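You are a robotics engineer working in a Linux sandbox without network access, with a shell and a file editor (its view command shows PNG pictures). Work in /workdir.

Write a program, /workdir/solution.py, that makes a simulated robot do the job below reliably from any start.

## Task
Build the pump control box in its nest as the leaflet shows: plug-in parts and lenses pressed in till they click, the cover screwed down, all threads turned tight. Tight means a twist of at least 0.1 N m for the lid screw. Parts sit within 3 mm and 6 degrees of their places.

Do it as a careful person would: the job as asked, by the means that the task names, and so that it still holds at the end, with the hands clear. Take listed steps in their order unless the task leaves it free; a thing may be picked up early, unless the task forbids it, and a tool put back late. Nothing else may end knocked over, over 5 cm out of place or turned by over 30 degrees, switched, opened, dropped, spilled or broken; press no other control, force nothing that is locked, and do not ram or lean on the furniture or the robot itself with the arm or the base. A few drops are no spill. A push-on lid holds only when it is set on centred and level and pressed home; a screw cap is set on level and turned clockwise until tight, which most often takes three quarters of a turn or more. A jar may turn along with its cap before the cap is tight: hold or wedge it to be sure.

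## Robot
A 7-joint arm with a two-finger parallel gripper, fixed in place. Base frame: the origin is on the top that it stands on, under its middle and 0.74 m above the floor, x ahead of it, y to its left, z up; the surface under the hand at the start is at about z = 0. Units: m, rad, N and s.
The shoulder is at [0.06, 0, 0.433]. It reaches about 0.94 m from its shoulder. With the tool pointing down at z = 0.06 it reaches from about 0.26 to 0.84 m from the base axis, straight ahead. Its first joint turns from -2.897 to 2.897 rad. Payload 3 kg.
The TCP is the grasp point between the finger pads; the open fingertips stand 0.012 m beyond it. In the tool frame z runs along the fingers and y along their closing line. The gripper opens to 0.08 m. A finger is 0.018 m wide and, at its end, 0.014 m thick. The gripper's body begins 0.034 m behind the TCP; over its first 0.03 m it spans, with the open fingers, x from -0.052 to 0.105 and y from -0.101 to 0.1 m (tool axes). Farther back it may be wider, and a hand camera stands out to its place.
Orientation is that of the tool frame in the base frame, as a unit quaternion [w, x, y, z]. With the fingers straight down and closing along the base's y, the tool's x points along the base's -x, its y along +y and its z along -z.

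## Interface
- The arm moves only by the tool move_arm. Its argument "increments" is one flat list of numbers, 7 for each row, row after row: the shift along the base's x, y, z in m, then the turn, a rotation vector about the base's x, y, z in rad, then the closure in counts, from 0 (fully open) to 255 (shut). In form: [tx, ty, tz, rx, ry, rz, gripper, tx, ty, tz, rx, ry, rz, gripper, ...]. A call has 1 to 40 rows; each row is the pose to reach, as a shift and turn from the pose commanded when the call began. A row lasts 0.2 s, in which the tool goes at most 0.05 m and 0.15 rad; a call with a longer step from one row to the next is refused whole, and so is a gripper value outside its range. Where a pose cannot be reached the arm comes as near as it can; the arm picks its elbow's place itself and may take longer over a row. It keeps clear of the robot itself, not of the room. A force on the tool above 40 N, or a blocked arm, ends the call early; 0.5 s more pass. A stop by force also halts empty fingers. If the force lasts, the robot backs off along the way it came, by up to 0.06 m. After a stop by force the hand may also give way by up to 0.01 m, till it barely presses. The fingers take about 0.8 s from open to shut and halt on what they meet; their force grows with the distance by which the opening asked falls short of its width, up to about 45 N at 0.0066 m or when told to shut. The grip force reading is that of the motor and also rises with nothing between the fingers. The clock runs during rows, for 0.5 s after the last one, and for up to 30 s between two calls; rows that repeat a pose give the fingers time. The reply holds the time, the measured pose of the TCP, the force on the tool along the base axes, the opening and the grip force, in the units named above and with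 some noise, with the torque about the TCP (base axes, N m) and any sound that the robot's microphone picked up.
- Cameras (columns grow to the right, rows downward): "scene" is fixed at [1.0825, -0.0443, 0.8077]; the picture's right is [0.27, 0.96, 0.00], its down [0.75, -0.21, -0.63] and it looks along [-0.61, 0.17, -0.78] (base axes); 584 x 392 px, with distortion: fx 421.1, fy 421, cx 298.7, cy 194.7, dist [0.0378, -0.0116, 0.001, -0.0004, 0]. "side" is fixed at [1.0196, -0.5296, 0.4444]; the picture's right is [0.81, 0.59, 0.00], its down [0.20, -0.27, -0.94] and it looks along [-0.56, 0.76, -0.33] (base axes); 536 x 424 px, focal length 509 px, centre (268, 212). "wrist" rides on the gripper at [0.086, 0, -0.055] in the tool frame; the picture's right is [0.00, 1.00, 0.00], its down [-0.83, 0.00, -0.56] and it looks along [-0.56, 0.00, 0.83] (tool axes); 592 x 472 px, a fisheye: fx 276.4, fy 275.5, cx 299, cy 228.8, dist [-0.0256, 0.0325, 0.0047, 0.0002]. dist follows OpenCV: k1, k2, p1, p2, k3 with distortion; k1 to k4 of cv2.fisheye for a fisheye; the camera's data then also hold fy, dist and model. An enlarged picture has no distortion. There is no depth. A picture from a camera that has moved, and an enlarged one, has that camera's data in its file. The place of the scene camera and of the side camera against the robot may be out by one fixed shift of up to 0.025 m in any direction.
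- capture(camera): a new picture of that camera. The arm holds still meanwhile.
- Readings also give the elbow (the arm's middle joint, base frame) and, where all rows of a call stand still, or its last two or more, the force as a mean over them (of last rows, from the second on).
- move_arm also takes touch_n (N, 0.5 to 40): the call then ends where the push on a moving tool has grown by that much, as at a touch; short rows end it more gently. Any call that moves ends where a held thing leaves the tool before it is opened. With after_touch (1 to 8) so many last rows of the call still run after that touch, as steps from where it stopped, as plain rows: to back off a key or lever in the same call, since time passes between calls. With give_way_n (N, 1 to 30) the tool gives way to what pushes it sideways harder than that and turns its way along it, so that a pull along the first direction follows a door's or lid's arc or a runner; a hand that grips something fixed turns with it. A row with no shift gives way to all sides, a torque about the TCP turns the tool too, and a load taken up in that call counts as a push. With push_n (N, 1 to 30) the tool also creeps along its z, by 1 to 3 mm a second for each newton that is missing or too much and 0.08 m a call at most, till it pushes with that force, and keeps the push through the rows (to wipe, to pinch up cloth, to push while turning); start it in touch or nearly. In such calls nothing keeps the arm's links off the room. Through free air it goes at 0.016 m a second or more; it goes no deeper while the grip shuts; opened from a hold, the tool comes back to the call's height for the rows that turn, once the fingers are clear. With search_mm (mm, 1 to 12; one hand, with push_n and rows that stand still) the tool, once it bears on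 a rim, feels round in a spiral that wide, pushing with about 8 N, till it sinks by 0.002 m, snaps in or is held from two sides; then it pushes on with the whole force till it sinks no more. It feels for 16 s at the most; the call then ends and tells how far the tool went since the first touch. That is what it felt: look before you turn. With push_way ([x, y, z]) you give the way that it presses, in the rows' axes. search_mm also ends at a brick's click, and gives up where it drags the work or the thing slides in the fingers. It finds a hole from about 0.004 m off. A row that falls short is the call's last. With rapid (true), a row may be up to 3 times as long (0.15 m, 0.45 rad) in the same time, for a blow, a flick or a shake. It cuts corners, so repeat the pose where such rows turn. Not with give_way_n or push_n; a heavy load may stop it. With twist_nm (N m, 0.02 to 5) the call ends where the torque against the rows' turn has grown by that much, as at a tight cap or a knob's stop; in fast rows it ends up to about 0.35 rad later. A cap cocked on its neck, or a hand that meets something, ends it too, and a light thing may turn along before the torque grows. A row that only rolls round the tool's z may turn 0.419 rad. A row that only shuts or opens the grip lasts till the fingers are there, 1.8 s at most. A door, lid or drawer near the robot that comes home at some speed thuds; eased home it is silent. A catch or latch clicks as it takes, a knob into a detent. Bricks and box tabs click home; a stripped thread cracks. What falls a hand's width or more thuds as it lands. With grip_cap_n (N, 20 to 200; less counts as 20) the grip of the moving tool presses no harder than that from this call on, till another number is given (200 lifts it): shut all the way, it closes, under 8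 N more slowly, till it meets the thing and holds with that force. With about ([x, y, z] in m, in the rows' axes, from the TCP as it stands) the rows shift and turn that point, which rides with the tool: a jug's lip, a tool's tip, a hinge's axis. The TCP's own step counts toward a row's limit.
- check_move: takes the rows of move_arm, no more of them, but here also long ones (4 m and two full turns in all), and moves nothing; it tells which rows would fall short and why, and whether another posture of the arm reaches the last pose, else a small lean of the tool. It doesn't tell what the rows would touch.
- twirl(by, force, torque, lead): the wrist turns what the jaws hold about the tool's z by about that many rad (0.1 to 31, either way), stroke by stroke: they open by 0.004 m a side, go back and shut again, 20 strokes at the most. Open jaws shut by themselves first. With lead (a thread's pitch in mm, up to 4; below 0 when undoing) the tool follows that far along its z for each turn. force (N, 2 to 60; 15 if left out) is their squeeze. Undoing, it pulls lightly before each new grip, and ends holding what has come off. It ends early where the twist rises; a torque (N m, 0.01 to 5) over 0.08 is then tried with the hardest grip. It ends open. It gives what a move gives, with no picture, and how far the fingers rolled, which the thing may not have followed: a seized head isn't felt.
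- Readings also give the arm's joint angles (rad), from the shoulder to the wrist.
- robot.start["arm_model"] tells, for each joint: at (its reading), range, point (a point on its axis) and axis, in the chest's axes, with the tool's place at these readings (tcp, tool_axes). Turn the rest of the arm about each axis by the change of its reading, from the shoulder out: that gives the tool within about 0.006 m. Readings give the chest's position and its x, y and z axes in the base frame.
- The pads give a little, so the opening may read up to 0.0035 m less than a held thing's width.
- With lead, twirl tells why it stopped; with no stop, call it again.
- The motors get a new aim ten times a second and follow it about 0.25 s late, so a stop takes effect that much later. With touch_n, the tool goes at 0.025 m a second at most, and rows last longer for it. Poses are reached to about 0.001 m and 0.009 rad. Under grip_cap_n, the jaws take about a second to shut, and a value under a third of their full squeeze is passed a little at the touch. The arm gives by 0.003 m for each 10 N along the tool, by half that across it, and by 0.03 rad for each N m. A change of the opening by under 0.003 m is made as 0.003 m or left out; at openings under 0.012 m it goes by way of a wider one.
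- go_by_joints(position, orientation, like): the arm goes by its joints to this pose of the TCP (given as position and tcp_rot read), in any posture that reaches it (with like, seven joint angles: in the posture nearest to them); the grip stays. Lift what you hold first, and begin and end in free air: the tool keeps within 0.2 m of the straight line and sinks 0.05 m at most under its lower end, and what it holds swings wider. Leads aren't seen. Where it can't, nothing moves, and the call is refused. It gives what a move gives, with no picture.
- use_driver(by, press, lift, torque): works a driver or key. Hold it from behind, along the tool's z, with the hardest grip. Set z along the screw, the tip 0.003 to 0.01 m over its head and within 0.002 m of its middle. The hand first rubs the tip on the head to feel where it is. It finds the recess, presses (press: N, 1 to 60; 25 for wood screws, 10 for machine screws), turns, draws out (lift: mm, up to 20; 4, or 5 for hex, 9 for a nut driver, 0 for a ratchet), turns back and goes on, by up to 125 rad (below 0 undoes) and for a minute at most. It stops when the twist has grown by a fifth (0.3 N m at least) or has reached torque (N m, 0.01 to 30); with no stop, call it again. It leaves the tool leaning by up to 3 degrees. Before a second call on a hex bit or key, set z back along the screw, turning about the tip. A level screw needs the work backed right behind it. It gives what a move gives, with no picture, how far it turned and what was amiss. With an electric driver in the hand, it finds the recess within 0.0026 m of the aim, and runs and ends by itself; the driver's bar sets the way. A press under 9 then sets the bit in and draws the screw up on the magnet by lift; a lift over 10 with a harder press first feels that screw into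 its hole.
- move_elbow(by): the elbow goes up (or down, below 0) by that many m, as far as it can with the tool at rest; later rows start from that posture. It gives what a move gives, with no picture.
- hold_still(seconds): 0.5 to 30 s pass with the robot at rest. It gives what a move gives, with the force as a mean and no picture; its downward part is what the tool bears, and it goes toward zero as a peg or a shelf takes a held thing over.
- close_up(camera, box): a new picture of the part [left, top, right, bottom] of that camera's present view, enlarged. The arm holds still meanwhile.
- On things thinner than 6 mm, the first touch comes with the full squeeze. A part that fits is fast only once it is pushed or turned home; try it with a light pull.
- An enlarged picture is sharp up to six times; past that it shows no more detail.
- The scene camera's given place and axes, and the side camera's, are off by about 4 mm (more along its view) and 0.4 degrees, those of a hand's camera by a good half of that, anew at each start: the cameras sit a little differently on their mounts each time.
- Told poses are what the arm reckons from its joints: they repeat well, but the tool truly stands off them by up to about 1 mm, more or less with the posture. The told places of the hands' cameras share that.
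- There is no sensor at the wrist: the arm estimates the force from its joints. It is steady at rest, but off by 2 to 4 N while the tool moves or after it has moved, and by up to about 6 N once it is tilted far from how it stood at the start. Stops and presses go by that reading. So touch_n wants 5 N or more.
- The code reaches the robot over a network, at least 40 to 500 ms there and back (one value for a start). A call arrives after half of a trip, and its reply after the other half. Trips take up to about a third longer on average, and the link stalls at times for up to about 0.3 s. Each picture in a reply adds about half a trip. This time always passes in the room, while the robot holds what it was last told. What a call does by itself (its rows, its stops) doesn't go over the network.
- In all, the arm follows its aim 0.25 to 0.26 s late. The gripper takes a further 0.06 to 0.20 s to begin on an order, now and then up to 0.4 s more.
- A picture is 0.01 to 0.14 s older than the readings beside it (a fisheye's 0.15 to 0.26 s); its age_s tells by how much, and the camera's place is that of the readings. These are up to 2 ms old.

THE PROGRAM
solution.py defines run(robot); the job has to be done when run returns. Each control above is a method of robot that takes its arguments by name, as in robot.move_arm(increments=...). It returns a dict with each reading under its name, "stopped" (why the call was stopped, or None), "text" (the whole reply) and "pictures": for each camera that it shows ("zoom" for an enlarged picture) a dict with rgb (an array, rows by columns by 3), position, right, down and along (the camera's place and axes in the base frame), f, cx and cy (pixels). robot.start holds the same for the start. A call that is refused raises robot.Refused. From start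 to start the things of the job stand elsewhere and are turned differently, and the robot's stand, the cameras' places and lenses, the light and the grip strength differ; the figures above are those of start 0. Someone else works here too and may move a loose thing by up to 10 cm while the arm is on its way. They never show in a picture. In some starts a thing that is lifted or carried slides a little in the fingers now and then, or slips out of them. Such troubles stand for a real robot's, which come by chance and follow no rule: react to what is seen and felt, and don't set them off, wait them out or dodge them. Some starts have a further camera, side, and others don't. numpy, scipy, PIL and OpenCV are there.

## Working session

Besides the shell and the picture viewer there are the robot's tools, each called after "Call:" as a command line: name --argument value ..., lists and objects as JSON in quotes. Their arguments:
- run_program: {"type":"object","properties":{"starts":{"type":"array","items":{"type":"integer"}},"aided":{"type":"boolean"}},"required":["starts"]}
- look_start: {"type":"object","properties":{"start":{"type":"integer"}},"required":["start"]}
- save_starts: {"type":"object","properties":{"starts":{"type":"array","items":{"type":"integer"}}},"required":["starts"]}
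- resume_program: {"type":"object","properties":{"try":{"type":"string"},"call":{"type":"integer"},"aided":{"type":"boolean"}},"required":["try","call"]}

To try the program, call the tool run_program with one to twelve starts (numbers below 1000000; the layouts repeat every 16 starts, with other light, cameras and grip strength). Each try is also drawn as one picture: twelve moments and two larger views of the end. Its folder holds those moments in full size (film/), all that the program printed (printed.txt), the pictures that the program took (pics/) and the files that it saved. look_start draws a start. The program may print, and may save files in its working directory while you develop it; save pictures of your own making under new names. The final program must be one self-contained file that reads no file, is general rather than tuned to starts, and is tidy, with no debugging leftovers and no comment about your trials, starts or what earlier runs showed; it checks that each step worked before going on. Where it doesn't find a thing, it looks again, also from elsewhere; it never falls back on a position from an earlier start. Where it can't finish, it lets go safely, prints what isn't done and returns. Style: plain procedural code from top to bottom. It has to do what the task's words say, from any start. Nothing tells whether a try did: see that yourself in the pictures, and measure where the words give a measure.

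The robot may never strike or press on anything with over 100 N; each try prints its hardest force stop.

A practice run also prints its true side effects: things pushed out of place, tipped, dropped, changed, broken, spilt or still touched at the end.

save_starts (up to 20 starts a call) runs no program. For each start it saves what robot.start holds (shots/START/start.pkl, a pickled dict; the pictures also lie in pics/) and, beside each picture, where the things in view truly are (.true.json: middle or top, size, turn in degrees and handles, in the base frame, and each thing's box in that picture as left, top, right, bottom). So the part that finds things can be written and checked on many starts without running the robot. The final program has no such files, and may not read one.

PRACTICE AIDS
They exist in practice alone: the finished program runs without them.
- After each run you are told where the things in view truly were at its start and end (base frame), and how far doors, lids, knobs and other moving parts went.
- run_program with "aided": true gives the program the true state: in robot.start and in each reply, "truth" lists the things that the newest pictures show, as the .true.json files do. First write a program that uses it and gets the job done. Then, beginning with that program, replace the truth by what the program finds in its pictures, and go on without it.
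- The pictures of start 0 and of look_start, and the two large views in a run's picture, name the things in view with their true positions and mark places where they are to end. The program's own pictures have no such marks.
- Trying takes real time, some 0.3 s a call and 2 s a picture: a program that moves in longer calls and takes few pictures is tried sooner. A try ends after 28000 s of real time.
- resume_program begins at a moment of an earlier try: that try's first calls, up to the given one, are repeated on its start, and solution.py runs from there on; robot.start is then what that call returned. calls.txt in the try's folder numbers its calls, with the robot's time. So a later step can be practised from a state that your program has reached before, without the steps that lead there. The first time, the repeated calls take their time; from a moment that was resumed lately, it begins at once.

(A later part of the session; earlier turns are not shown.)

```bash
cd /workdir; wc -l src/*.py; cat dev/mk.sh; cat src/a_core.py src/c_arm.py
```

```text
  100 src/a_core.py
  174 src/b_shapes.py
  129 src/c_arm.py
   53 src/d_cam.py
  200 src/e_fit.py
  160 src/f_world.py
  236 src/g_plan.py
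  424 src/h_job.py
 1476 total
cd /workdir; cat src/*.py > /tmp/sol.py
if [ "$1" != final ]; then cat dev/hooks.py >> /tmp/sol.py; [ -n "$1" ] && cat "$1" >> /tmp/sol.py; fi
cp /tmp/sol.py solution.py; python3 -m py_compile solution.py && wc -l solution.py
"""Builds the pump control box in its nest, in the order of the leaflet.

Lengths are in mm, angles in rad, and a pose is a 4 x 4 matrix in the robot's base frame.
A thing's own frame lies in the middle of its underside, x along its long side.
"""
import contextlib
import itertools
import re
from types import SimpleNamespace

import cv2
import numpy as np
from numpy.linalg import inv, norm
from scipy.spatial.transform import Rotation

cell = SimpleNamespace()    # all that is known about the robot and the bench


# ---------------------------------------------------------------- poses

X, Y, Z = np.eye(3)
DOWN = np.diag([-1.0, 1.0, -1.0])


def rot(vector):
    return cv2.Rodrigues(np.asarray(vector, float))[0]


def rotvec(R):
    return Rotation.from_matrix(R).as_rotvec()


def frame(place, R=np.eye(3)):
    T = np.eye(4)
    T[:3, :3], T[:3, 3] = R, place
    return T


def at(x, y, z=0.0, yaw=0.0):
    return frame((x, y, z), rot(yaw * Z))


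def shifted(T, shift):
    return frame(T[:3, 3] + shift, T[:3, :3])


def apply(T, points):
    return np.asarray(points, float) @ T[:3, :3].T + T[:3, 3]


def unit(v):
    return v / (norm(v, axis=-1, keepdims=True) + 1e-12)


def wrap(angle):
    return (angle + np.pi) % (2 * np.pi) - np.pi


def heading(v):
    return np.arctan2(v[1], v[0])


def toward(angle):
    return np.array([np.cos(angle), np.sin(angle), 0.0])


def angle_between(a, b):
    return np.arctan2(norm(np.cross(a, b)), a @ b)


def swing(a, b):
    """The shortest turn from direction a to direction b, as a rotation vector."""
    return unit(np.cross(a, b)) * angle_between(a, b)


def hand(place, yaw, pitch=0.0):
    """A tool pose whose camera looks toward yaw; a positive pitch raises the camera."""
    return frame(place, rot(yaw * Z) @ rot(pitch * Y) @ DOWN)


def bearing(place):
    return heading(place - cell.shoulder)


def wrist_roll(T):
    """The tool's turn against the arm's plane, in the range of the last joint, and its lean."""
    lean = swing(-Z, T[:3, 2])
    yaw = heading(-(rot(-lean) @ T[:3, 0]))
    return wrap(yaw - bearing(T[:3, 3]) - 0.78) + 0.78, lean


def glide(A, B, step, turn_step=0.13):
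    """Evenly spaced tool poses from A (left out) to B."""
    (roll_a, lean_a), (roll_b, lean_b) = wrist_roll(A), wrist_roll(B)
    a, b = A[:3, 3], B[:3, 3]
    turn = roll_b - roll_a + wrap(bearing(b) - bearing(a))
    n = int(np.ceil(max(norm(b - a) / step, np.hypot(turn, norm(lean_b - lean_a)) / turn_step, 1)))
    return [frame(a + t * (b - a), rot(lean_a + t * (lean_b - lean_a))
                  @ rot((bearing(a) + roll_a + t * turn) * Z) @ DOWN)
            for t in np.arange(1, n + 1) / n]


# ---------------------------------------------------------------- the arm

STIFFNESS = 3.2     # of the arm, downward, in N for each mm


class Setback(Exception):
    """A step has not worked out."""


class Impasse(Exception):
    """The job cannot go on."""


def note(reply):
    """Keeps the readings of a reply."""
    if "position" in reply:
        w, x, y, z = reply["tcp_rot"]
        cell.tool = frame(1000 * np.array(reply["position"]), Rotation.from_quat([x, y, z, w]).as_matrix())
        cell.gap = 1000 * reply["finger_gap"]
        cell.force = np.array(reply["contact_force"])
        cell.elbow = 1000 * np.array(reply["elbow"])
    cell.heard += str(reply.get("heard", ""))
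    return reply


def rows_for(poses):
    closure = float(np.clip(255 * (1 - cell.opening / 80), 0, 255))
    return [float(v) for T in poses for v in
            (*(T[:3, 3] - cell.aim[:3, 3]) / 1000, *rotvec(T[:3, :3] @ cell.aim[:3, :3].T), closure)]


def send(poses, **options):
    """Runs the tool through the poses, 0.2 s each; gives the reason of a stop, or None."""
    for first in range(0, len(poses), 22):
        part = poses[first:first + 22]
        moved = norm(part[-1][:3, 3] - cell.aim[:3, 3])
        reply = note(cell.robot.move_arm(increments=rows_for(part), **options))
        cell.aim = part[-1]
        miss = cell.tool[:3, 3] - cell.aim[:3, 3]
        twist = rotvec(cell.tool[:3, :3] @ cell.aim[:3, :3].T)
        if reply["stopped"] or "push_n" in options:
            cell.aim = cell.tool if norm(twist) > 0.015 else shifted(cell.aim, miss)
            return reply["stopped"]
        if moved > 1.5:
            share = 1.0 if norm(miss) > 2 or norm(twist) > 0.03 else 0.4
            turn = rot(share * twist) if moved > 20 else np.eye(3)
            cell.aim = frame(cell.aim[:3, 3] + share * miss, turn @ cell.aim[:3, :3])
    return None


def move(*goals, step=30.0, **options):
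    """Moves in straight lines through the goals, step mm in each row, and rests a moment at each."""
    poses, last = [], cell.aim
    for goal in goals:
        poses += glide(last, goal, step) + [goal]
        last = goal
    stop = send(poses, **options)
    if stop:
        raise Setback(stop)


def roll(angle):
    """Turns the upright tool clockwise about itself."""
    for _ in range(2):
        stop = send([frame(cell.aim[:3, 3], rot(-turn * Z) @ cell.aim[:3, :3]) for turn in np.linspace(0, angle / 2, 7)[1:]])
        if stop:
            raise Setback(stop)


def apart(A, B):
    """How far two tool poses differ, a radian counting as 50 mm."""
    return norm(A[:3, 3] - B[:3, 3]) + 50 * norm(rotvec(A[:3, :3] @ B[:3, :3].T))


def backed(tool, distance):
    return tool @ at(0, 0, -distance)


def settle(goal):
    """Brings the tool exactly over a goal. Small moves up and down shake off the joints' friction."""
    move(goal, step=8)
    for attempt in range(6):
        if norm((cell.tool - goal)[:2, 3]) < 0.35:
            break
        move(shifted(goal, 2 * (1 - attempt % 2) * Z))


def press(force, rounds=7, **options):
    """Creeps down with that force till the tool sinks no more."""
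    for _ in range(rounds):
        height = cell.tool[2, 3]
        stop = send([cell.aim] * 9, push_n=force, push_way=[0, 0, -1], **options)
        if stop or height - cell.tool[2, 3] < 1.5:
            break


def clicked():
    return "snap" in cell.heard


def bear(force, floor=0.0):
    """Raises or eases the push on what is under the tool to that force, but goes no lower than floor.

    It goes in small steps, so that nothing is struck when a part gives way, and it slants
    toward the robot, since the loaded arm yields outward. After a click a light push is enough.
    """
    way = -Z - 0.13 * toward(bearing(cell.tool[:3, 3]))
    for _ in range(12):
        step = min(((min(force, 15) if clicked() else force) - cell.force[2]) / STIFFNESS, 4)
        if abs(step) < 0.6 or (step > 0 and cell.tool[2, 3] < floor):
            break
        goal = shifted(cell.aim, step * way)
        if send(glide(cell.aim, goal, 1.0 if step > 0 else 3.0) + [goal]):
            break
    cell.aim = shifted(cell.aim, cell.tool[:3, 3] - cell.aim[:3, 3])


def set_fingers(opening, **options):
    cell.opening = opening
    send([cell.aim], **options)


def raise_elbow():
    """Brings the elbow back over the arm when it has drifted to one side."""
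    side = toward(bearing(cell.tool[:3, 3] - 207 * cell.tool[:3, 2]) + np.pi / 2)
    if abs((cell.elbow - cell.shoulder) @ side) > 60:
        note(cell.robot.move_elbow(by=0.2))
```

```bash
cd /workdir; cat src/g_plan.py
```

```text
# ---------------------------------------------------------------- room and reach

def balls_along(profile, half_width):
    """Balls (x, y, z, radius) on a profile of (x, height over the TCP), drawn out along the tool's y."""
    corners = np.array(profile, float)
    line = np.unique(np.vstack([np.linspace(a, b, 2 + int(norm(b - a) / 12)) for a, b in zip(corners, corners[1:])]), axis=0)
    return [(x, y, -height, 2.5) for x, height in line for y in np.linspace(-half_width, half_width, int(half_width / 4.5))]


BODY = np.array([*balls_along([(-30, 100), (-30, 60), (-21, 44), (-13, 35), (13, 35), (21, 44), (30, 60), (30, 100)], 102),
                 *balls_along([(-53, 85), (-53, 44), (-28, 44)], 18),
                 *balls_along([(30, 75), (80, 47), (107, 63.5), (116, 87)], 20), (0, 0, -150, 62), (0, 0, -215, 62)])
FINGER = np.array([(x, share * np.interp(height, (6.3, 22.7), (14, 25.5)), -height, 0) for x in np.linspace(-9, 9, 5)
                   for height in (-12, -7, -1, 6, 10, 14, 18, 23, 29) for share in (0, 0.5, 1)])
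HOVER = 55
PITCHES = np.radians([0, 10, -10, 20, -20, 28, -28, 34, -34, 45, 56])


def room_round(points, radii, skipped):
    """The least distance, up to 30 mm, between balls and what stands about."""
    least = 30.0
    for solids, T in obstacles(*skipped):
        local = apply(inv(T), points)
        low, high = (solids[:, :3] - solids[:, 3:6]).min(0), (solids[:, :3] + solids[:, 3:6]).max(0)
        near = np.maximum(low - local, local - high).max(1) < radii + least
        if near.any():
            least = min(least, (depth_in(solids, local[near]) - radii[near]).min())
    return least


def hand_room(tool, opening, *skipped):
    finger = FINGER + [0, opening / 2, 0, 0]
    balls = np.r_[BODY, finger, finger * [1, -1, 1, 1]]
    points = apply(tool, balls[:, :3])
    over_bench = (points[:, 2] - balls[:, 3]).min()
    return min(room_round(points, balls[:, 3], skipped), 3 * over_bench)


def load_room(thing, pose):
    return room_round(apply(pose, thing.form.skin), np.zeros(len(thing.form.skin)), [thing])


def strain(tool):
    """Below zero where the arm takes a tool pose with ease, its elbow up."""
    turn = wrist_roll(tool)[0]
    flange = backed(tool, 207)[:3, 3] - cell.shoulder
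    out = toward(heading(flange))
    outward, aside = np.arcsin(tool[:3, 2] @ out), np.arcsin(tool[:3, 2] @ np.cross(Z, out))
    far, high = norm(flange[:2]) - 88 * np.cos(outward), flange[2] - 88 * np.sin(outward)
    span = np.hypot(far, high)
    forearm = np.arctan2(far, -high) - np.arccos(min((392.8 ** 2 + span ** 2 - 326.7 ** 2) / (2 * 392.8 * span), 1))
    bend = forearm - outward - 0.212
    return max((span - 706) / 200, (215 - span) / 200, -1.85 - turn, turn - 3.4, -0.48 - bend,
               abs(aside) - 0.3 - 1.2 * max(bend, 0))


def travel(goal, opening=None):
    """Goes to a tool pose by the lowest way that is clear, for the hand and for what it holds."""
    def room(tool):
        load = load_room(cell.held, tool @ cell.grip) if cell.held else 30
        return min(hand_room(tool, max(cell.gap, cell.opening)), load)

    def lifted(tool, height):
        return shifted(tool, max(height - tool[2, 3], 0) * Z)

    if opening is not None:
        cell.opening = opening
    start = cell.aim
    ease = max(0.05, strain(start), strain(goal)) + 0.01
    half = glide(start, goal, 10)
    half = half[len(half) // 2]
    detours = [[], *([shifted(half, out * toward(bearing(half[:3, 3])))] for out in (60, -60, 150))]
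    exits = [start, shifted(start, 40 * toward(bearing(start[:3, 3])))]
    for need in (min(15, room(start) - 1.5, room(goal) - 1.5), 3):
        for height, first, detour in itertools.product(range(60, 401, 20), exits, detours):
            corners = [first, *(lifted(T, height) for T in (first, *detour, goal)), goal]
            corners = [B for A, B in zip([start] + corners, corners) if apart(A, B) > 0.01]
            poses = [T for A, B in zip([start] + corners, corners) for T in glide(A, B, 18)]
            if all(strain(T) < ease for T in poses) and all(room(T) > need for T in poses[2::4] + poses):
                move(*corners, goal, step=30 if cell.held else 45)
                raise_elbow()
                if apart(cell.tool, goal) > 4:
                    move(goal, goal)
                if apart(cell.tool, goal) > 4:
                    raise Setback("the arm does not reach its pose")
                return
    raise Setback("there is no clear way for the hand")


def look_at(place, height, facing):
    """Brings the camera to see a place from above, looking about toward facing. Gives whether it could."""
    ring = place + 60 * np.array([toward(angle) for angle in range(6)])
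    options = []
    for turn, slant in itertools.product(np.arange(-1.6, 3.3, 0.4), (0.36, 0.6, 0.15)):
        yaw = bearing(place) + turn
        tool = hand(place * [1, 1, 0] + (86 - slant * (height + 55 - place[2])) * toward(yaw) + height * Z, yaw)
        if strain(tool) < 0 and hand_room(tool, cell.opening) > 15:
            eye = (tool @ cell.mount)[:3, 3]
            hidden = np.any([blocked(solids, apply(inv(T), ring), apply(inv(T), eye)).any(1)
                             for solids, T in obstacles() if solids[:, 2].max() > 90], 0)
            options.append((abs(wrap(yaw - facing)) + 3 * abs(slant - 0.36) + 3 * hidden.mean(), len(options), tool))
    if options:
        travel(min(options)[2])
    return bool(options)


# ---------------------------------------------------------------- choosing a grip

def posture(pose):
    """0 for a thing that stands upright, 1 for one that lies, 2 for one on its head."""
    return int(round(1 - pose[2, 2]))


def lowest(thing, pose):
    return apply(pose, thing.form.skin)[:, 2].min()


def pad_middle(height, pitch):
    """How far toward the hand from its tip a pitched pad has its middle, at a height over that tip."""
    slope = abs(np.sin(pitch)) + 1e-6
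    return np.sign(pitch) * (height * slope + (np.clip(-height / slope, -9, 9) + 9) / 2) / np.cos(pitch)


def grips_for(thing, askew):
    """The ways to take a thing, the best first. Askew, the pads turn it square to themselves as they shut."""
    form, R, lying = thing.form, thing.pose[:3, :3], posture(thing.pose) == 1
    solid = form.solids[form.handle]
    middle = apply(thing.pose, solid[:3])
    top, floor = middle[2] + abs(R[2]) @ solid[3:6], lowest(thing, thing.pose)
    if posture(thing.pose) == 2:
        top = floor + form.size[2]
    widths = form.size if is_small(thing) else 2 * solid[3:6]
    if form.repeat:
        ways = [(heading(R[:, k]) + side * np.pi / 2, widths[k]) for k in (0, 1) for side in (-1, 1)
                if abs(R[2, k]) < 0.7 and widths[k] < 60]
    else:
        ways = [(heading(R[:, 2]) + turn, widths[0]) for turn in np.arange(0, 6.2, np.pi if lying else np.pi / 12)]
    depths = form.overlaps if posture(thing.pose) == 0 else (min(top - floor, 22), min(top - floor, 22) - 4)
    errors = itertools.product((0, 0.25, -0.25, 0.5, -0.5, 0.7, -0.7) if form.repeat or lying else (0,), (0, 0.18, -0.18, 0.35, -0.35))
    shifts = ([(aside, *error) for error in errors if any(error) for aside in (0, -8, 8)] if askew
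              else [(aside, 0, 0) for aside in (0, -4, 4, -8, 8)])
    roll_now, grips = wrist_roll(cell.tool)[0], []
    for (yaw, width), pitch, depth, (aside, skew, tilt) in itertools.product(ways, PITCHES, depths, shifts):
        length = 2 * abs(toward(yaw) @ R) @ solid[3:6]
        tips = max(top - depth, floor + 1.5 + 9 * abs(np.sin(pitch)))
        if (abs(aside) > 0.31 * length * bool(form.repeat or lying) or width * abs(np.tan(skew)) > length
                or (tilt and top - tips < 5 + width / 2 * abs(tilt))):
            continue
        touch = max(middle[2], floor + 4) if lying else (top + tips) / 2
        place = middle + (aside - pad_middle(touch - tips, pitch)) * toward(yaw)
        square = backed(hand([*place[:2], tips], yaw, pitch), 12)
        pivot = frame([*middle[:2], touch])
        tool = pivot @ frame(0, rot(skew * Z) @ rot(tilt * square[:3, 0])) @ inv(pivot) @ square
        if strain(tool) < 0 and strain(backed(tool, HOVER)) < 0:
            cost = (3 * abs(pitch) + 3 * abs(skew) + 6 * abs(tilt) + (depths[0] - depth) / 8 + abs(aside) / 5
                    + width / 8 + 8 * max(strain(tool) + 0.08, 0) + 0.15 * abs(wrist_roll(tool)[0] - roll_now)
                    + sum(2 / (1 + apart(tool, other) / 10) for other in thing.spoilt))
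            grips.append(SimpleNamespace(cost=cost, tool=tool, width=width, depth=depth, hold=inv(square) @ thing.pose,
                                         span=width + length * abs(skew) + depth * abs(tilt), pitch=pitch, askew=askew))
    return sorted(grips, key=lambda grip: grip.cost)


def seatings(thing, grip, host, seats):
    """The ways to put a thing into one of its seats. A screw may be let go a little short of it."""
    if grip.askew or np.arccos(min(-grip.hold[2, 2], 1)) > thing.form.lean:
        return []
    shorts = (0, 4, 8) if thing.kind == "screw" else (0,)
    return [SimpleNamespace(cost=short + 10 * rank, host=host, seat=seat, place=seat @ at(0, 0, 0, turn), short=short)
            for rank, seat in enumerate(seats) for short in shorts
            for turn in np.arange(0, 6.2, thing.form.repeat or np.pi / 12)]


def free_spots(thing):
    """Places on the bench in front of the nest with room all round, the nearest first."""
    spots = apply(cell.base.pose, [(x, y, 0) for x in range(-250, 351, 40) for y in (-150, -195)])
    spots = [spot for spot in spots if 350 < norm((spot - cell.shoulder)[:2]) < 580
             and room_round(spot[None] + 10 * Z, np.array([thing.form.radius]), [thing]) > 20]
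    return sorted(spots, key=lambda spot: norm(spot - thing.pose[:3, 3]))


def stagings(thing, grip, spots, wanted):
    """The ways to set a thing down in the wanted posture, so that it is handy for the next grip."""
    options = []
    for quarter, spare, turn in itertools.product((0, 1, -1), (0, 0.1, 0.2), np.arange(-2, 5) * np.pi / 4):
        pitch = grip.pitch + quarter * (np.pi / 2 - spare)
        pose = hand(np.zeros(3), turn, pitch) @ grip.hold
        foot = abs(toward(turn) @ pose[:3, :3]) @ (thing.form.size - 3) / thing.form.size[2]
        if (abs(pitch) > 1.1 or posture(pose) != wanted or spare > 0.55 * foot * abs(quarter)
                or (wanted == 1 and pose[0, 2] < 0.9) or (wanted == 2 and abs(np.sin(turn)) > 0.1)):
            continue
        pose = shifted(pose, -apply(pose, thing.form.middle) * [1, 1, 0] - lowest(thing, pose) * Z)
        options += [SimpleNamespace(cost=rank + 30 * spare, host=None, place=at(*spot, bearing(spot)) @ pose, short=0)
                    for rank, spot in enumerate(spots[:6])]
    return options


def release_width(width):
    return max(width + 3.3, 12.5)


def end_pose(way, hold, lift=0.0):
    """The tool pose that holds a thing lift mm over its place."""
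    place = way.place if way.host is None else way.host.pose @ way.place
    return shifted(place, lift * Z) @ inv(hold)


def best_way(thing, grip, ways, need):
    """Of the ways to put a thing, the cheapest that is within reach and leaves the fingers room to open."""
    ends = [(way, end_pose(way, grip.hold, way.short)) for way in ways]
    turn = wrist_roll(grip.tool)[0]
    for way, tool in sorted(ends, key=lambda end: end[0].cost + abs(wrist_roll(end[1])[0] - turn)):
        if strain(tool) < 0 and all(hand_room(T, release_width(grip.width), thing) > need for T in
                                    (tool, backed(tool, 12), backed(tool, 30), backed(tool, HOVER), shifted(tool, 25 * Z))):
            return way
    return None


def choose_grip(thing, host, seats):
    """A grip with room for the fingers, and where it takes the thing: to a seat if it can, else to a handier place."""
    def room_for(grip, need):
        return (all(hand_room(backed(grip.tool, back), grip.span + 2 * need + 4, thing) > need for back in (0, 12, 30, HOVER))
                and all(load_room(thing, backed(grip.tool, back) @ grip.hold) > 1 for back in (20, 38, HOVER)))

    spots, now = free_spots(thing), posture(thing.pose)
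    postures = [wanted for wanted in (now - 1, now) if wanted >= (thing.kind == "screw")]
    for askew in (False, True) if is_small(thing) else (False,):
        grips = grips_for(thing, askew)
        for wanted, need, grip in itertools.product((None, *postures), (4, 2, 0.6), grips):
            ways = seatings(thing, grip, host, seats) if wanted is None else stagings(thing, grip, spots, wanted)
            way = ways and room_for(grip, max(need, 1.5)) and best_way(thing, grip, ways, need)
            if way:
                grip.opening = grip.span + 2 * max(need, 1.5) + 4
                return grip, way
    return None, None
```

```bash
cd /workdir; cat src/h_job.py
```

```text
# ---------------------------------------------------------------- looking round

# Places to look at, in the nest's frame, and the way to look at each, in degrees.
WIDE_LOOKS = [(0, 200, 90), (-230, 60, 150), (-470, 90, 180), (310, 30, 0), (130, -130, 0), (-230, -130, 180)]
NEAR_LOOKS = [(330, -100, 0), (270, 70, 0), (140, -130, 0), (-200, -140, 180), (-20, -180, 90), (-230, 60, 150),
              (0, 0, 90), (0, 160, 90), (-420, -100, 180), (-470, 120, 180), (470, -130, 0), (450, 150, 0)]


def missing():
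    return [thing for thing in cell.things if not thing.sure]


def ring_of_views(height, turns):
    """Pictures of the base from several sides."""
    middle, views = middle_of(cell.base), []
    for turn in turns:
        yaw = bearing(middle) + turn
        tool = hand(middle * [1, 1, 0] + (95 - 0.3 * height) * toward(yaw) + height * Z, yaw)
        if strain(tool) < 0 and hand_room(tool, cell.opening) > 15:
            travel(tool)
            views.append(enlarge(middle, 135))
    return views


def calibrate(views):
    """Fits the base, either way round, and the camera's place on the hand to the pictures."""
    others = [(STAND, np.eye(4))]
    result = max((fit(views, cell.base.form, cell.base.pose @ at(0, 0, 0, turn), (5, 5, 0.3, 0, 0, 3), (9, 6, 4, 3, 2, 1, 1, 0.6, 0.6),
                      others, eye_slack=(2, 2, 2, 0.1, 0.1, 0.1)) for turn in (0, np.pi)), key=lambda result: result.support)
    cell.base.sure = result.support > 0.6
    if cell.base.sure:
        cell.base.pose, cell.eye = result.pose, result.eye


def find_nest():
    """Sweeps over the bench till something like the base shows, and makes sure from above. Gives those pictures."""
    form, others = cell.base.form, [(STAND, np.eye(4))]
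    move(shifted(cell.aim, (380 - cell.aim[2, 3]) * Z))
    for distance, angle in itertools.product((420, 560), np.radians([25, -10, 55, -50, 85])):
        travel(hand(cell.shoulder * [1, 1, 0] + distance * toward(angle) + 380 * Z, angle))
        view = capture()
        found = [match(view, form, place, 50, form.rests, others) for place in patches(view, cell.base)]
        for result in sorted(found, key=lambda result: -result.support)[:2]:
            cell.base.pose = result.pose
            views = ring_of_views(305, (0.8, -1.5, 3.0))
            if views:
                cell.base.pose = match(views[0], form, result.pose[:3, 3], 30, form.rests, others).pose
                calibrate(views)
            if cell.base.sure:
                return views
            cell.base.pose = None
    raise Impasse("the base is not to be seen")


def look_round(looks, is_sought, radius=None, height=310):
    """Goes from look to look, and again from other sides, till nothing that is sought is missing."""
    for turn, (x, y, facing) in itertools.product((0, 100, -100), looks):
        if not any(map(is_sought, missing())):
            return
        place = apply(cell.base.pose, (x + 0.3 * turn, y, 0))
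        if look_at(place, height, heading(cell.base.pose[:3, 0]) + np.radians(facing + turn)):
            scan(enlarge(place, radius) if radius else capture())
    lost = [thing.kind for thing in missing() if is_sought(thing)]
    if lost:
        raise Impasse("nowhere to be seen: " + ", ".join(lost))


def survey():
    views = find_nest()
    look_round(WIDE_LOOKS, lambda thing: not is_small(thing))
    look_round(NEAR_LOOKS, is_small, radius=150)
    calibrate(views + ring_of_views(130, (3.0, 1.5, 0, -1.5)))
    if not cell.base.sure:
        raise Impasse("the base is not where it was seen")


def find(thing):
    """Looks for a thing round where it was last, from several sides, and then all over the bench."""
    place, facing = middle_of(thing) * [1, 1, 0], heading(-cell.tool[:3, 0])
    for height, radius, turn in ((170, 110, 0), (170, 110, 1.6), (260, 150, 3.2), (170, 110, -1.6)):
        if not thing.sure and look_at(place, height, facing + turn):
            scan(enlarge(place, radius) if is_small(thing) else capture())
    thing.fallen |= not thing.sure
    looks = sorted(NEAR_LOOKS, key=lambda look: norm(apply(cell.base.pose, (*look[:2], 0)) - place))
    look_round(looks, lambda other: other is thing, radius=140 if is_small(thing) else None, height=250)


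# ---------------------------------------------------------------- taking and putting

def view_for(thing, place):
    return enlarge(place, 85) if is_small(thing) else capture()


def shove_out(thing):
    """Pushes a thing out from under the robot's stand, with the fingertips behind its handle."""
    solid = thing.form.solids[thing.form.handle]
    options = []
    for side, flip, pitch, skew in itertools.product((1, -1), (0, np.pi), (0, 0.25, 0.5), (0, 0.3, -0.3)):
        out = side * thing.pose[:3, 1]
        tips = apply(thing.pose, solid[:3]) - (solid[4] + 13) * out - 2 * Z
        tool = backed(hand(tips + 7 * np.sin(pitch) * Z, heading(out) + flip, pitch * np.cos(flip)), 12)
        shift = 45 * toward(heading(out) + skew)
        poses = [backed(tool, HOVER), backed(tool, 25), tool, shifted(tool, shift)]
        room = min(hand_room(T, 40, thing) for T in poses)
        if room > 3 and max(map(strain, poses)) < 0:
            gain = load_room(thing, shifted(thing.pose, shift + 40 * Z))
            options.append((-min(room, 10) - min(gain, 15) + 5 * pitch + 8 * abs(skew), len(options), poses))
    if not options:
        raise Setback("there is no room to take it")
    above, _, tool, end = min(options)[2]
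    travel(above, 40)
    move(tool, step=5, touch_n=8)
    thing.pose = shifted(thing.pose, 0.9 * (end - tool)[:3, 3])
    move(end, step=5, touch_n=15)
    move(shifted(end, 0.1 * (tool - end)[:3, 3]), shifted(end, 0.1 * (tool - end)[:3, 3] + HOVER * Z), step=15)
    thing.sure = False
    find(thing)


def take(thing, host, seats):
    """Picks a thing up after a last look at it. Gives where it is to go."""
    looked_from = None
    for _ in range(8):
        grip, way = choose_grip(thing, host, seats)
        if grip is None and not is_small(thing):
            shove_out(thing)
            continue
        if grip is None:
            raise Setback("there is no room to take it")
        above = backed(grip.tool, HOVER)
        if looked_from is not None and apart(looked_from, above) < 25:
            break
        travel(above, grip.opening)
        view, looked_from = view_for(thing, middle_of(thing)), above
        scan(view)
        thing.sure = thing.sure and (thing.loose or recheck(view, thing) is not False)
        if not thing.sure:
            find(thing)
    else:
        raise Setback("no grip holds good")
    thing.spoilt.append(grip.tool)
    cell.opening = grip.opening
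    move(above, step=10)
    move(grip.tool, step=5, touch_n=8)
    if apart(cell.tool, grip.tool) > 3.5:
        raise Setback("the hand does not reach it")
    miss = apply(inv(grip.tool), cell.tool[:3, 3])
    set_fingers(0, grip_cap_n=thing.form.squeeze)
    if not -4 < cell.gap - grip.width < 2:
        raise Setback("the fingers have not found it")
    thing.spoilt.pop()
    cell.held, cell.grip, cell.width, thing.loose = thing, shifted(grip.hold, -miss * [1, 0, 1]), grip.width, True
    move(above, step=12)
    return way


def is_holding():
    return cell.held is not None and cell.opening == 0 and cell.gap > cell.width - 4


def let_go():
    """Opens the fingers as far as there is room, and draws the hand back."""
    thing, cell.held = cell.held, None
    thing.pose, thing.seen_from = cell.tool @ cell.grip, np.inf
    least = release_width(max(cell.width, cell.gap))
    set_fingers(next((least + more for more in (8, 4, 2)
                      if all(hand_room(backed(cell.tool, back), least + more, thing)
                             > min(hand_room(cell.tool, least, thing) - 0.1, 2.5) for back in (0, 12, 30))), least))
    move(backed(cell.aim, 12), backed(cell.aim, HOVER), step=12)


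def check_grip(view, thing):
    """Measures whether the thing has slid in the fingers. The grooves of the pads centre what is round."""
    def measure(start, slack):
        return fit([view], thing.form, view.tool @ start @ cell.grip, slack, (3, 2, 1, 1, 0.6, 0.6),
                   [(hand_solids(view.gap), view.tool)], view.tool[:3, :3])

    kept = measure(np.eye(4), (1, 0.3, 0, 0, 0, 0) if thing.form.repeat else (0.1, 0.1, 1, 0, 0, 0))
    slid = max((measure(frame(slide * Z, rot(tilt * Y)), (1, 0.3, 2, 0, 0.3, 0))
                for slide in (0, 3, 7) for tilt in (0, 0.15, -0.15)), key=lambda result: result.support)
    if slid.support > max(kept.support + 0.15, 0.55):
        cell.grip = inv(view.tool) @ slid.pose
    elif kept.support > 0.5:
        cell.grip = (cell.grip + inv(view.tool) @ kept.pose) / 2


def line_up(thing, way):
    """Measures the thing in the fingers and its host below in one picture, and brings it just over its place."""
    view = view_for(thing, apply(cell.tool, 45 * Z))
    check_grip(view, thing)
    result = fit([view], way.host.form, way.host.pose, (0.7, 0.7, 0, 0, 0, 0.4), (2, 1, 0.6, 0.6), screens(view, way.host))
    if result.support > 0.35 and result.shown > 0.15:
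        way.host.pose = result.pose
    settle(end_pose(way, cell.grip, thing.form.entry + 3))


def standing_proud(way):
    """How far the thing in the fingers is from the bottom of its place."""
    return cell.tool[2, 3] - end_pose(way, cell.grip)[2, 3]


def feel_in(thing, way):
    """Lowers a thing into its seat, feeling round for the opening if it lands on the rim."""
    rim = way.short + 3 if thing.kind == "screw" else thing.form.entry - 0.8
    if way.short:
        send(glide(cell.aim, end_pose(way, cell.grip, way.short), 2), touch_n=6)
    else:
        press(6)
    if standing_proud(way) > rim and is_holding():
        press(9, rounds=1, search_mm=3)
    if not is_holding():
        raise Setback("it has left the fingers")
    if not way.short:
        bear(thing.form.push, end_pose(way, cell.grip)[2, 3] - 3)
        bear(2)
    if standing_proud(way) > (4.5 if thing.form.clicks else rim) and not clicked():
        raise Setback("it does not go in")


def set_aside(thing, way):
    """Sets the thing in the fingers down on the bench, for a better grip."""
    tool = end_pose(way, cell.grip)
    travel(shifted(tool, HOVER * Z))
    move(shifted(tool, 9 * Z), step=12)
    if send(glide(cell.aim, shifted(tool, -1.0 * Z), 1.5), touch_n=5):
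        send([shifted(cell.aim, 0.7 * Z)])
    let_go()
    up = thing.pose[2, :3]
    rest = max((np.where(up < 0, [-1, -1, 1], 1) * rest[2, :3] for rest in thing.form.rests), key=lambda rest: rest @ up)
    pose = frame(0, thing.pose[:3, :3] @ rot(swing(rest, up)))
    thing.pose = shifted(pose, (middle_of(thing) - apply(pose, thing.form.middle)) * [1, 1, 0] - lowest(thing, pose) * Z)


# ---------------------------------------------------------------- building in

def see_in_seat(thing, seat):
    """Looks, if need be from several sides, how a thing stands in its seat."""
    middle, facing = apply(seat, thing.form.middle), heading(-cell.tool[:3, 0])
    slack = (0.3, 0.3, 3, 0.2, 0.2, 0.2) if is_small(thing) else (1, 1, 2, 1, 1, 1)
    for turn in (0, 1.6, 3.2, -1.6):
        if turn == 0 or look_at(middle, middle[2] + 60 + thing.form.radius, facing + turn):
            view = view_for(thing, middle)
            result = max((fit([view], thing.form, shifted(seat, lift * Z), slack, (2, 1.5, 1, 0.6, 0.6), screens(view, thing))
                          for lift in (0, 4, 8)), key=lambda result: result.support)
            if result.support > 0.5 and norm(apply(result.pose, thing.form.middle)[:2] - middle[:2]) < 3:
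                thing.pose, thing.loose = result.pose, False
                return
    thing.sure, thing.fallen = False, True
    raise Setback("it is not in its seat")


def press_with_fingertips(thing, seat, force, clearance):
    """Presses on top of a thing, coming down from clearance mm over its seat. Gives how far it then stands over it."""
    top = apply(seat, thing.form.solids[thing.form.handle][:3] * [1, 1, 0] + (thing.form.size[2] + 12) * Z)
    tools = [hand(top, heading(seat[:3, 0]) + turn * np.pi / 2) for turn in range(4)]
    tool = min((T for T in tools if strain(T) < 0), key=lambda T: apart(T, cell.tool) / 100 - min(hand_room(T, 0, thing), 8))
    travel(shifted(tool, 40 * Z), 0)
    settle(shifted(tool, clearance * Z))
    press(6)
    if force > 6:
        bear(force, top[2] - 3)
    proud = cell.tool[2, 3] - top[2]
    bear(3)
    move(shifted(tool, 40 * Z), step=15)
    return proud


def press_home(thing, seat):
    """Presses a thing down till it is level with its seat and, if it is of that kind, has clicked.

    Gives the seat at the height that was felt.
    """
    for _ in range(2):
        proud = press_with_fingertips(thing, seat, thing.form.push, 14 if thing.form.clicks else 8)
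        if abs(proud) < 2.2 and (clicked() or not thing.form.clicks):
            return shifted(seat, proud * Z)
        if proud < -4:
            thing.sure, thing.fallen = False, True
            raise Setback("it is not in its seat")
    see_in_seat(thing, seat)
    raise Setback("it is not home")


def wind(head, strokes):
    """Turns a screw clockwise with the hardest grip, stroke by stroke. The pads slip once it is tight."""
    tool = hand(head, bearing(head) + 3.2)
    travel(shifted(tool, 25 * Z), 19)
    settle(shifted(tool, 9 * Z))
    move(tool, step=2, touch_n=8)
    for _ in range(strokes):
        set_fingers(0, grip_cap_n=200)
        roll(4.8)
        set_fingers(19)
        roll(-4.8)


def twist_is_felt():
    """Tries the screw between the fingers with a little more than the twist that counts as tight."""
    stop = str(note(cell.robot.twirl(by=3, force=40, torque=0.14, lead=0.1))["stopped"])
    cell.aim, cell.opening = cell.tool, cell.gap
    slipped = re.search(r"at about ([\d.]+) N m", stop)
    return "torque asked" in stop or bool(slipped and float(slipped[1]) > 0.11)


def screw_down(thing, seat):
    """Turns the screw that stands in its hole till it is down and tight, the fingertips just clear of the cover."""
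    head = seat[:3, 3] + (thing.form.size[2] - 3.3 + 12) * Z
    for strokes in (6, 3, 3, 3):
        wind(head, strokes)
        tight = twist_is_felt()
        set_fingers(19)
        move(backed(cell.aim, 25), step=8)
        if abs(press_with_fingertips(thing, seat, 6, THREAD + 4)) < 1.0 and tight:
            wind(head, 2)
            move(backed(cell.aim, 40), step=10)
            return
    see_in_seat(thing, seat)
    raise Setback("it does not come tight")


def set_in(thing, way):
    """Puts the thing in the fingers into its seat and makes sure that it is home."""
    travel(end_pose(way, cell.grip, HOVER))
    line_up(thing, way)
    seat, cell.heard = way.host.pose @ way.place, ""
    feel_in(thing, way)
    felt = standing_proud(way)
    let_go()
    if not (clicked() and abs(felt) < 2.5):
        see_in_seat(thing, seat)
        seen = (apply(thing.pose, thing.form.skin) - apply(seat, thing.form.skin))[:, 2].max()
        if thing.kind == "screw":
            seat = shifted(seat, -THREAD * Z)
            screw_down(thing, seat)
        elif thing.kind != "grommet" or felt > 1.5 or seen > 2.5:
            seat = press_home(thing, seat)
    thing.pose, thing.loose, thing.done = seat, False, True


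def recover():
    """After a setback: frees the hand, and gets clear of the work."""
    thing = cell.held
    if cell.held and not is_holding():
        thing.pose, cell.held = cell.tool @ cell.grip, None
        thing.sure, thing.fallen = False, True
    if not cell.held and cell.opening == 0:
        set_fingers(cell.gap + 5)
    if cell.tool[2, 3] < 150:
        send(glide(cell.aim, backed(cell.aim, 40), 10))
    if cell.held:
        grip = SimpleNamespace(tool=cell.tool, pitch=np.arcsin(cell.tool[2, 0]), hold=cell.grip, width=cell.width)
        way = best_way(thing, grip, stagings(thing, grip, free_spots(thing), posture(cell.tool @ cell.grip)), 1)
        if not way:
            raise Setback("there is no place to set it down")
        set_aside(thing, way)


def build_in(kind, host, seats):
    """Builds one thing of a kind into one of the free seats, which is then struck off."""
    thing = min((thing for thing in things(kind) if not thing.done),
                key=lambda thing: norm((thing.pose - host.pose @ seats[0])[:3, 3]))
    hindered = False
    for _ in range(12):
        try:
            if hindered:
                recover()
            hindered = False
            if not thing.sure:
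                find(thing)
            way = take(thing, host, seats)
            if way.host:
                set_in(thing, way)
                seats[:] = [seat for seat in seats if seat is not way.seat]
                return
            set_aside(thing, way)
        except Setback as trouble:
            print(f"{kind}: {trouble}")
            hindered = True
    raise Impasse(f"the {kind} cannot be built in")


def leaflet_steps():
    """In the leaflet's order: the kind of thing, what it goes into, and its seats there."""
    base, board, cover = (things(kind)[0] for kind in ("base", "board", "cover"))
    return [("grommet", base, [at(x, -74.5, 14) for x in (-46, 0, 46)]),
            ("board", base, [at(0, 8, 20)]),
            *((kind, board, [at(x, y, 2) for _, x, y in sockets])
              for kind, sockets in itertools.groupby(SOCKETS, lambda socket: socket[0])),
            ("cover", base, [at(0, 0, 32)]),
            ("screw", cover, [at(x, 0, 26) for x in (-86, 86)]),
            ("green lens", cover, [at(-26, -48, 36)]),
            ("red lens", cover, [at(26, -48, 36)])]


def begin(robot):
    picture = robot.start["pictures"]["wrist"]
    cell.robot, cell.heard, cell.held, cell.opening, cell.eye = robot, "", None, 80, np.eye(4)
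    note(robot.start)
    cell.aim, cell.mount = cell.tool, inv(cell.tool) @ told_pose(picture)
    cell.shoulder = 1000 * np.array(robot.start["chest position"]) + 60 * X
    cell.lens = view_of(picture)
    pixels = picture["rgb"].reshape(-1, 3).astype(float)
    plain = pixels[(pixels.min(1) > 0.65 * pixels.max(1)) & (pixels.max(1) > 50) & (pixels.max(1) < 245)]
    cell.grey = np.median(plain / plain[:, 1:2], 0)
    cell.things = [new_thing(number, kind) for number, kind in enumerate(KINDS)]
    cell.base = things("base")[0]


def run(robot):
    begin(robot)
    steps = leaflet_steps()
    try:
        survey()
        for kind, host, seats in steps:
            while seats:
                build_in(kind, host, seats)
        print("The box is built.")
    except (Impasse, Setback, robot.Refused) as trouble:
        print(f"Stopped: {trouble}. Not built in: {', '.join(kind for kind, _, seats in steps for _ in seats)}.")
        with contextlib.suppress(Setback, robot.Refused):
            recover()
    send(glide(cell.aim, shifted(cell.aim, max(200 - cell.aim[2, 3], 0) * Z), 20))
```

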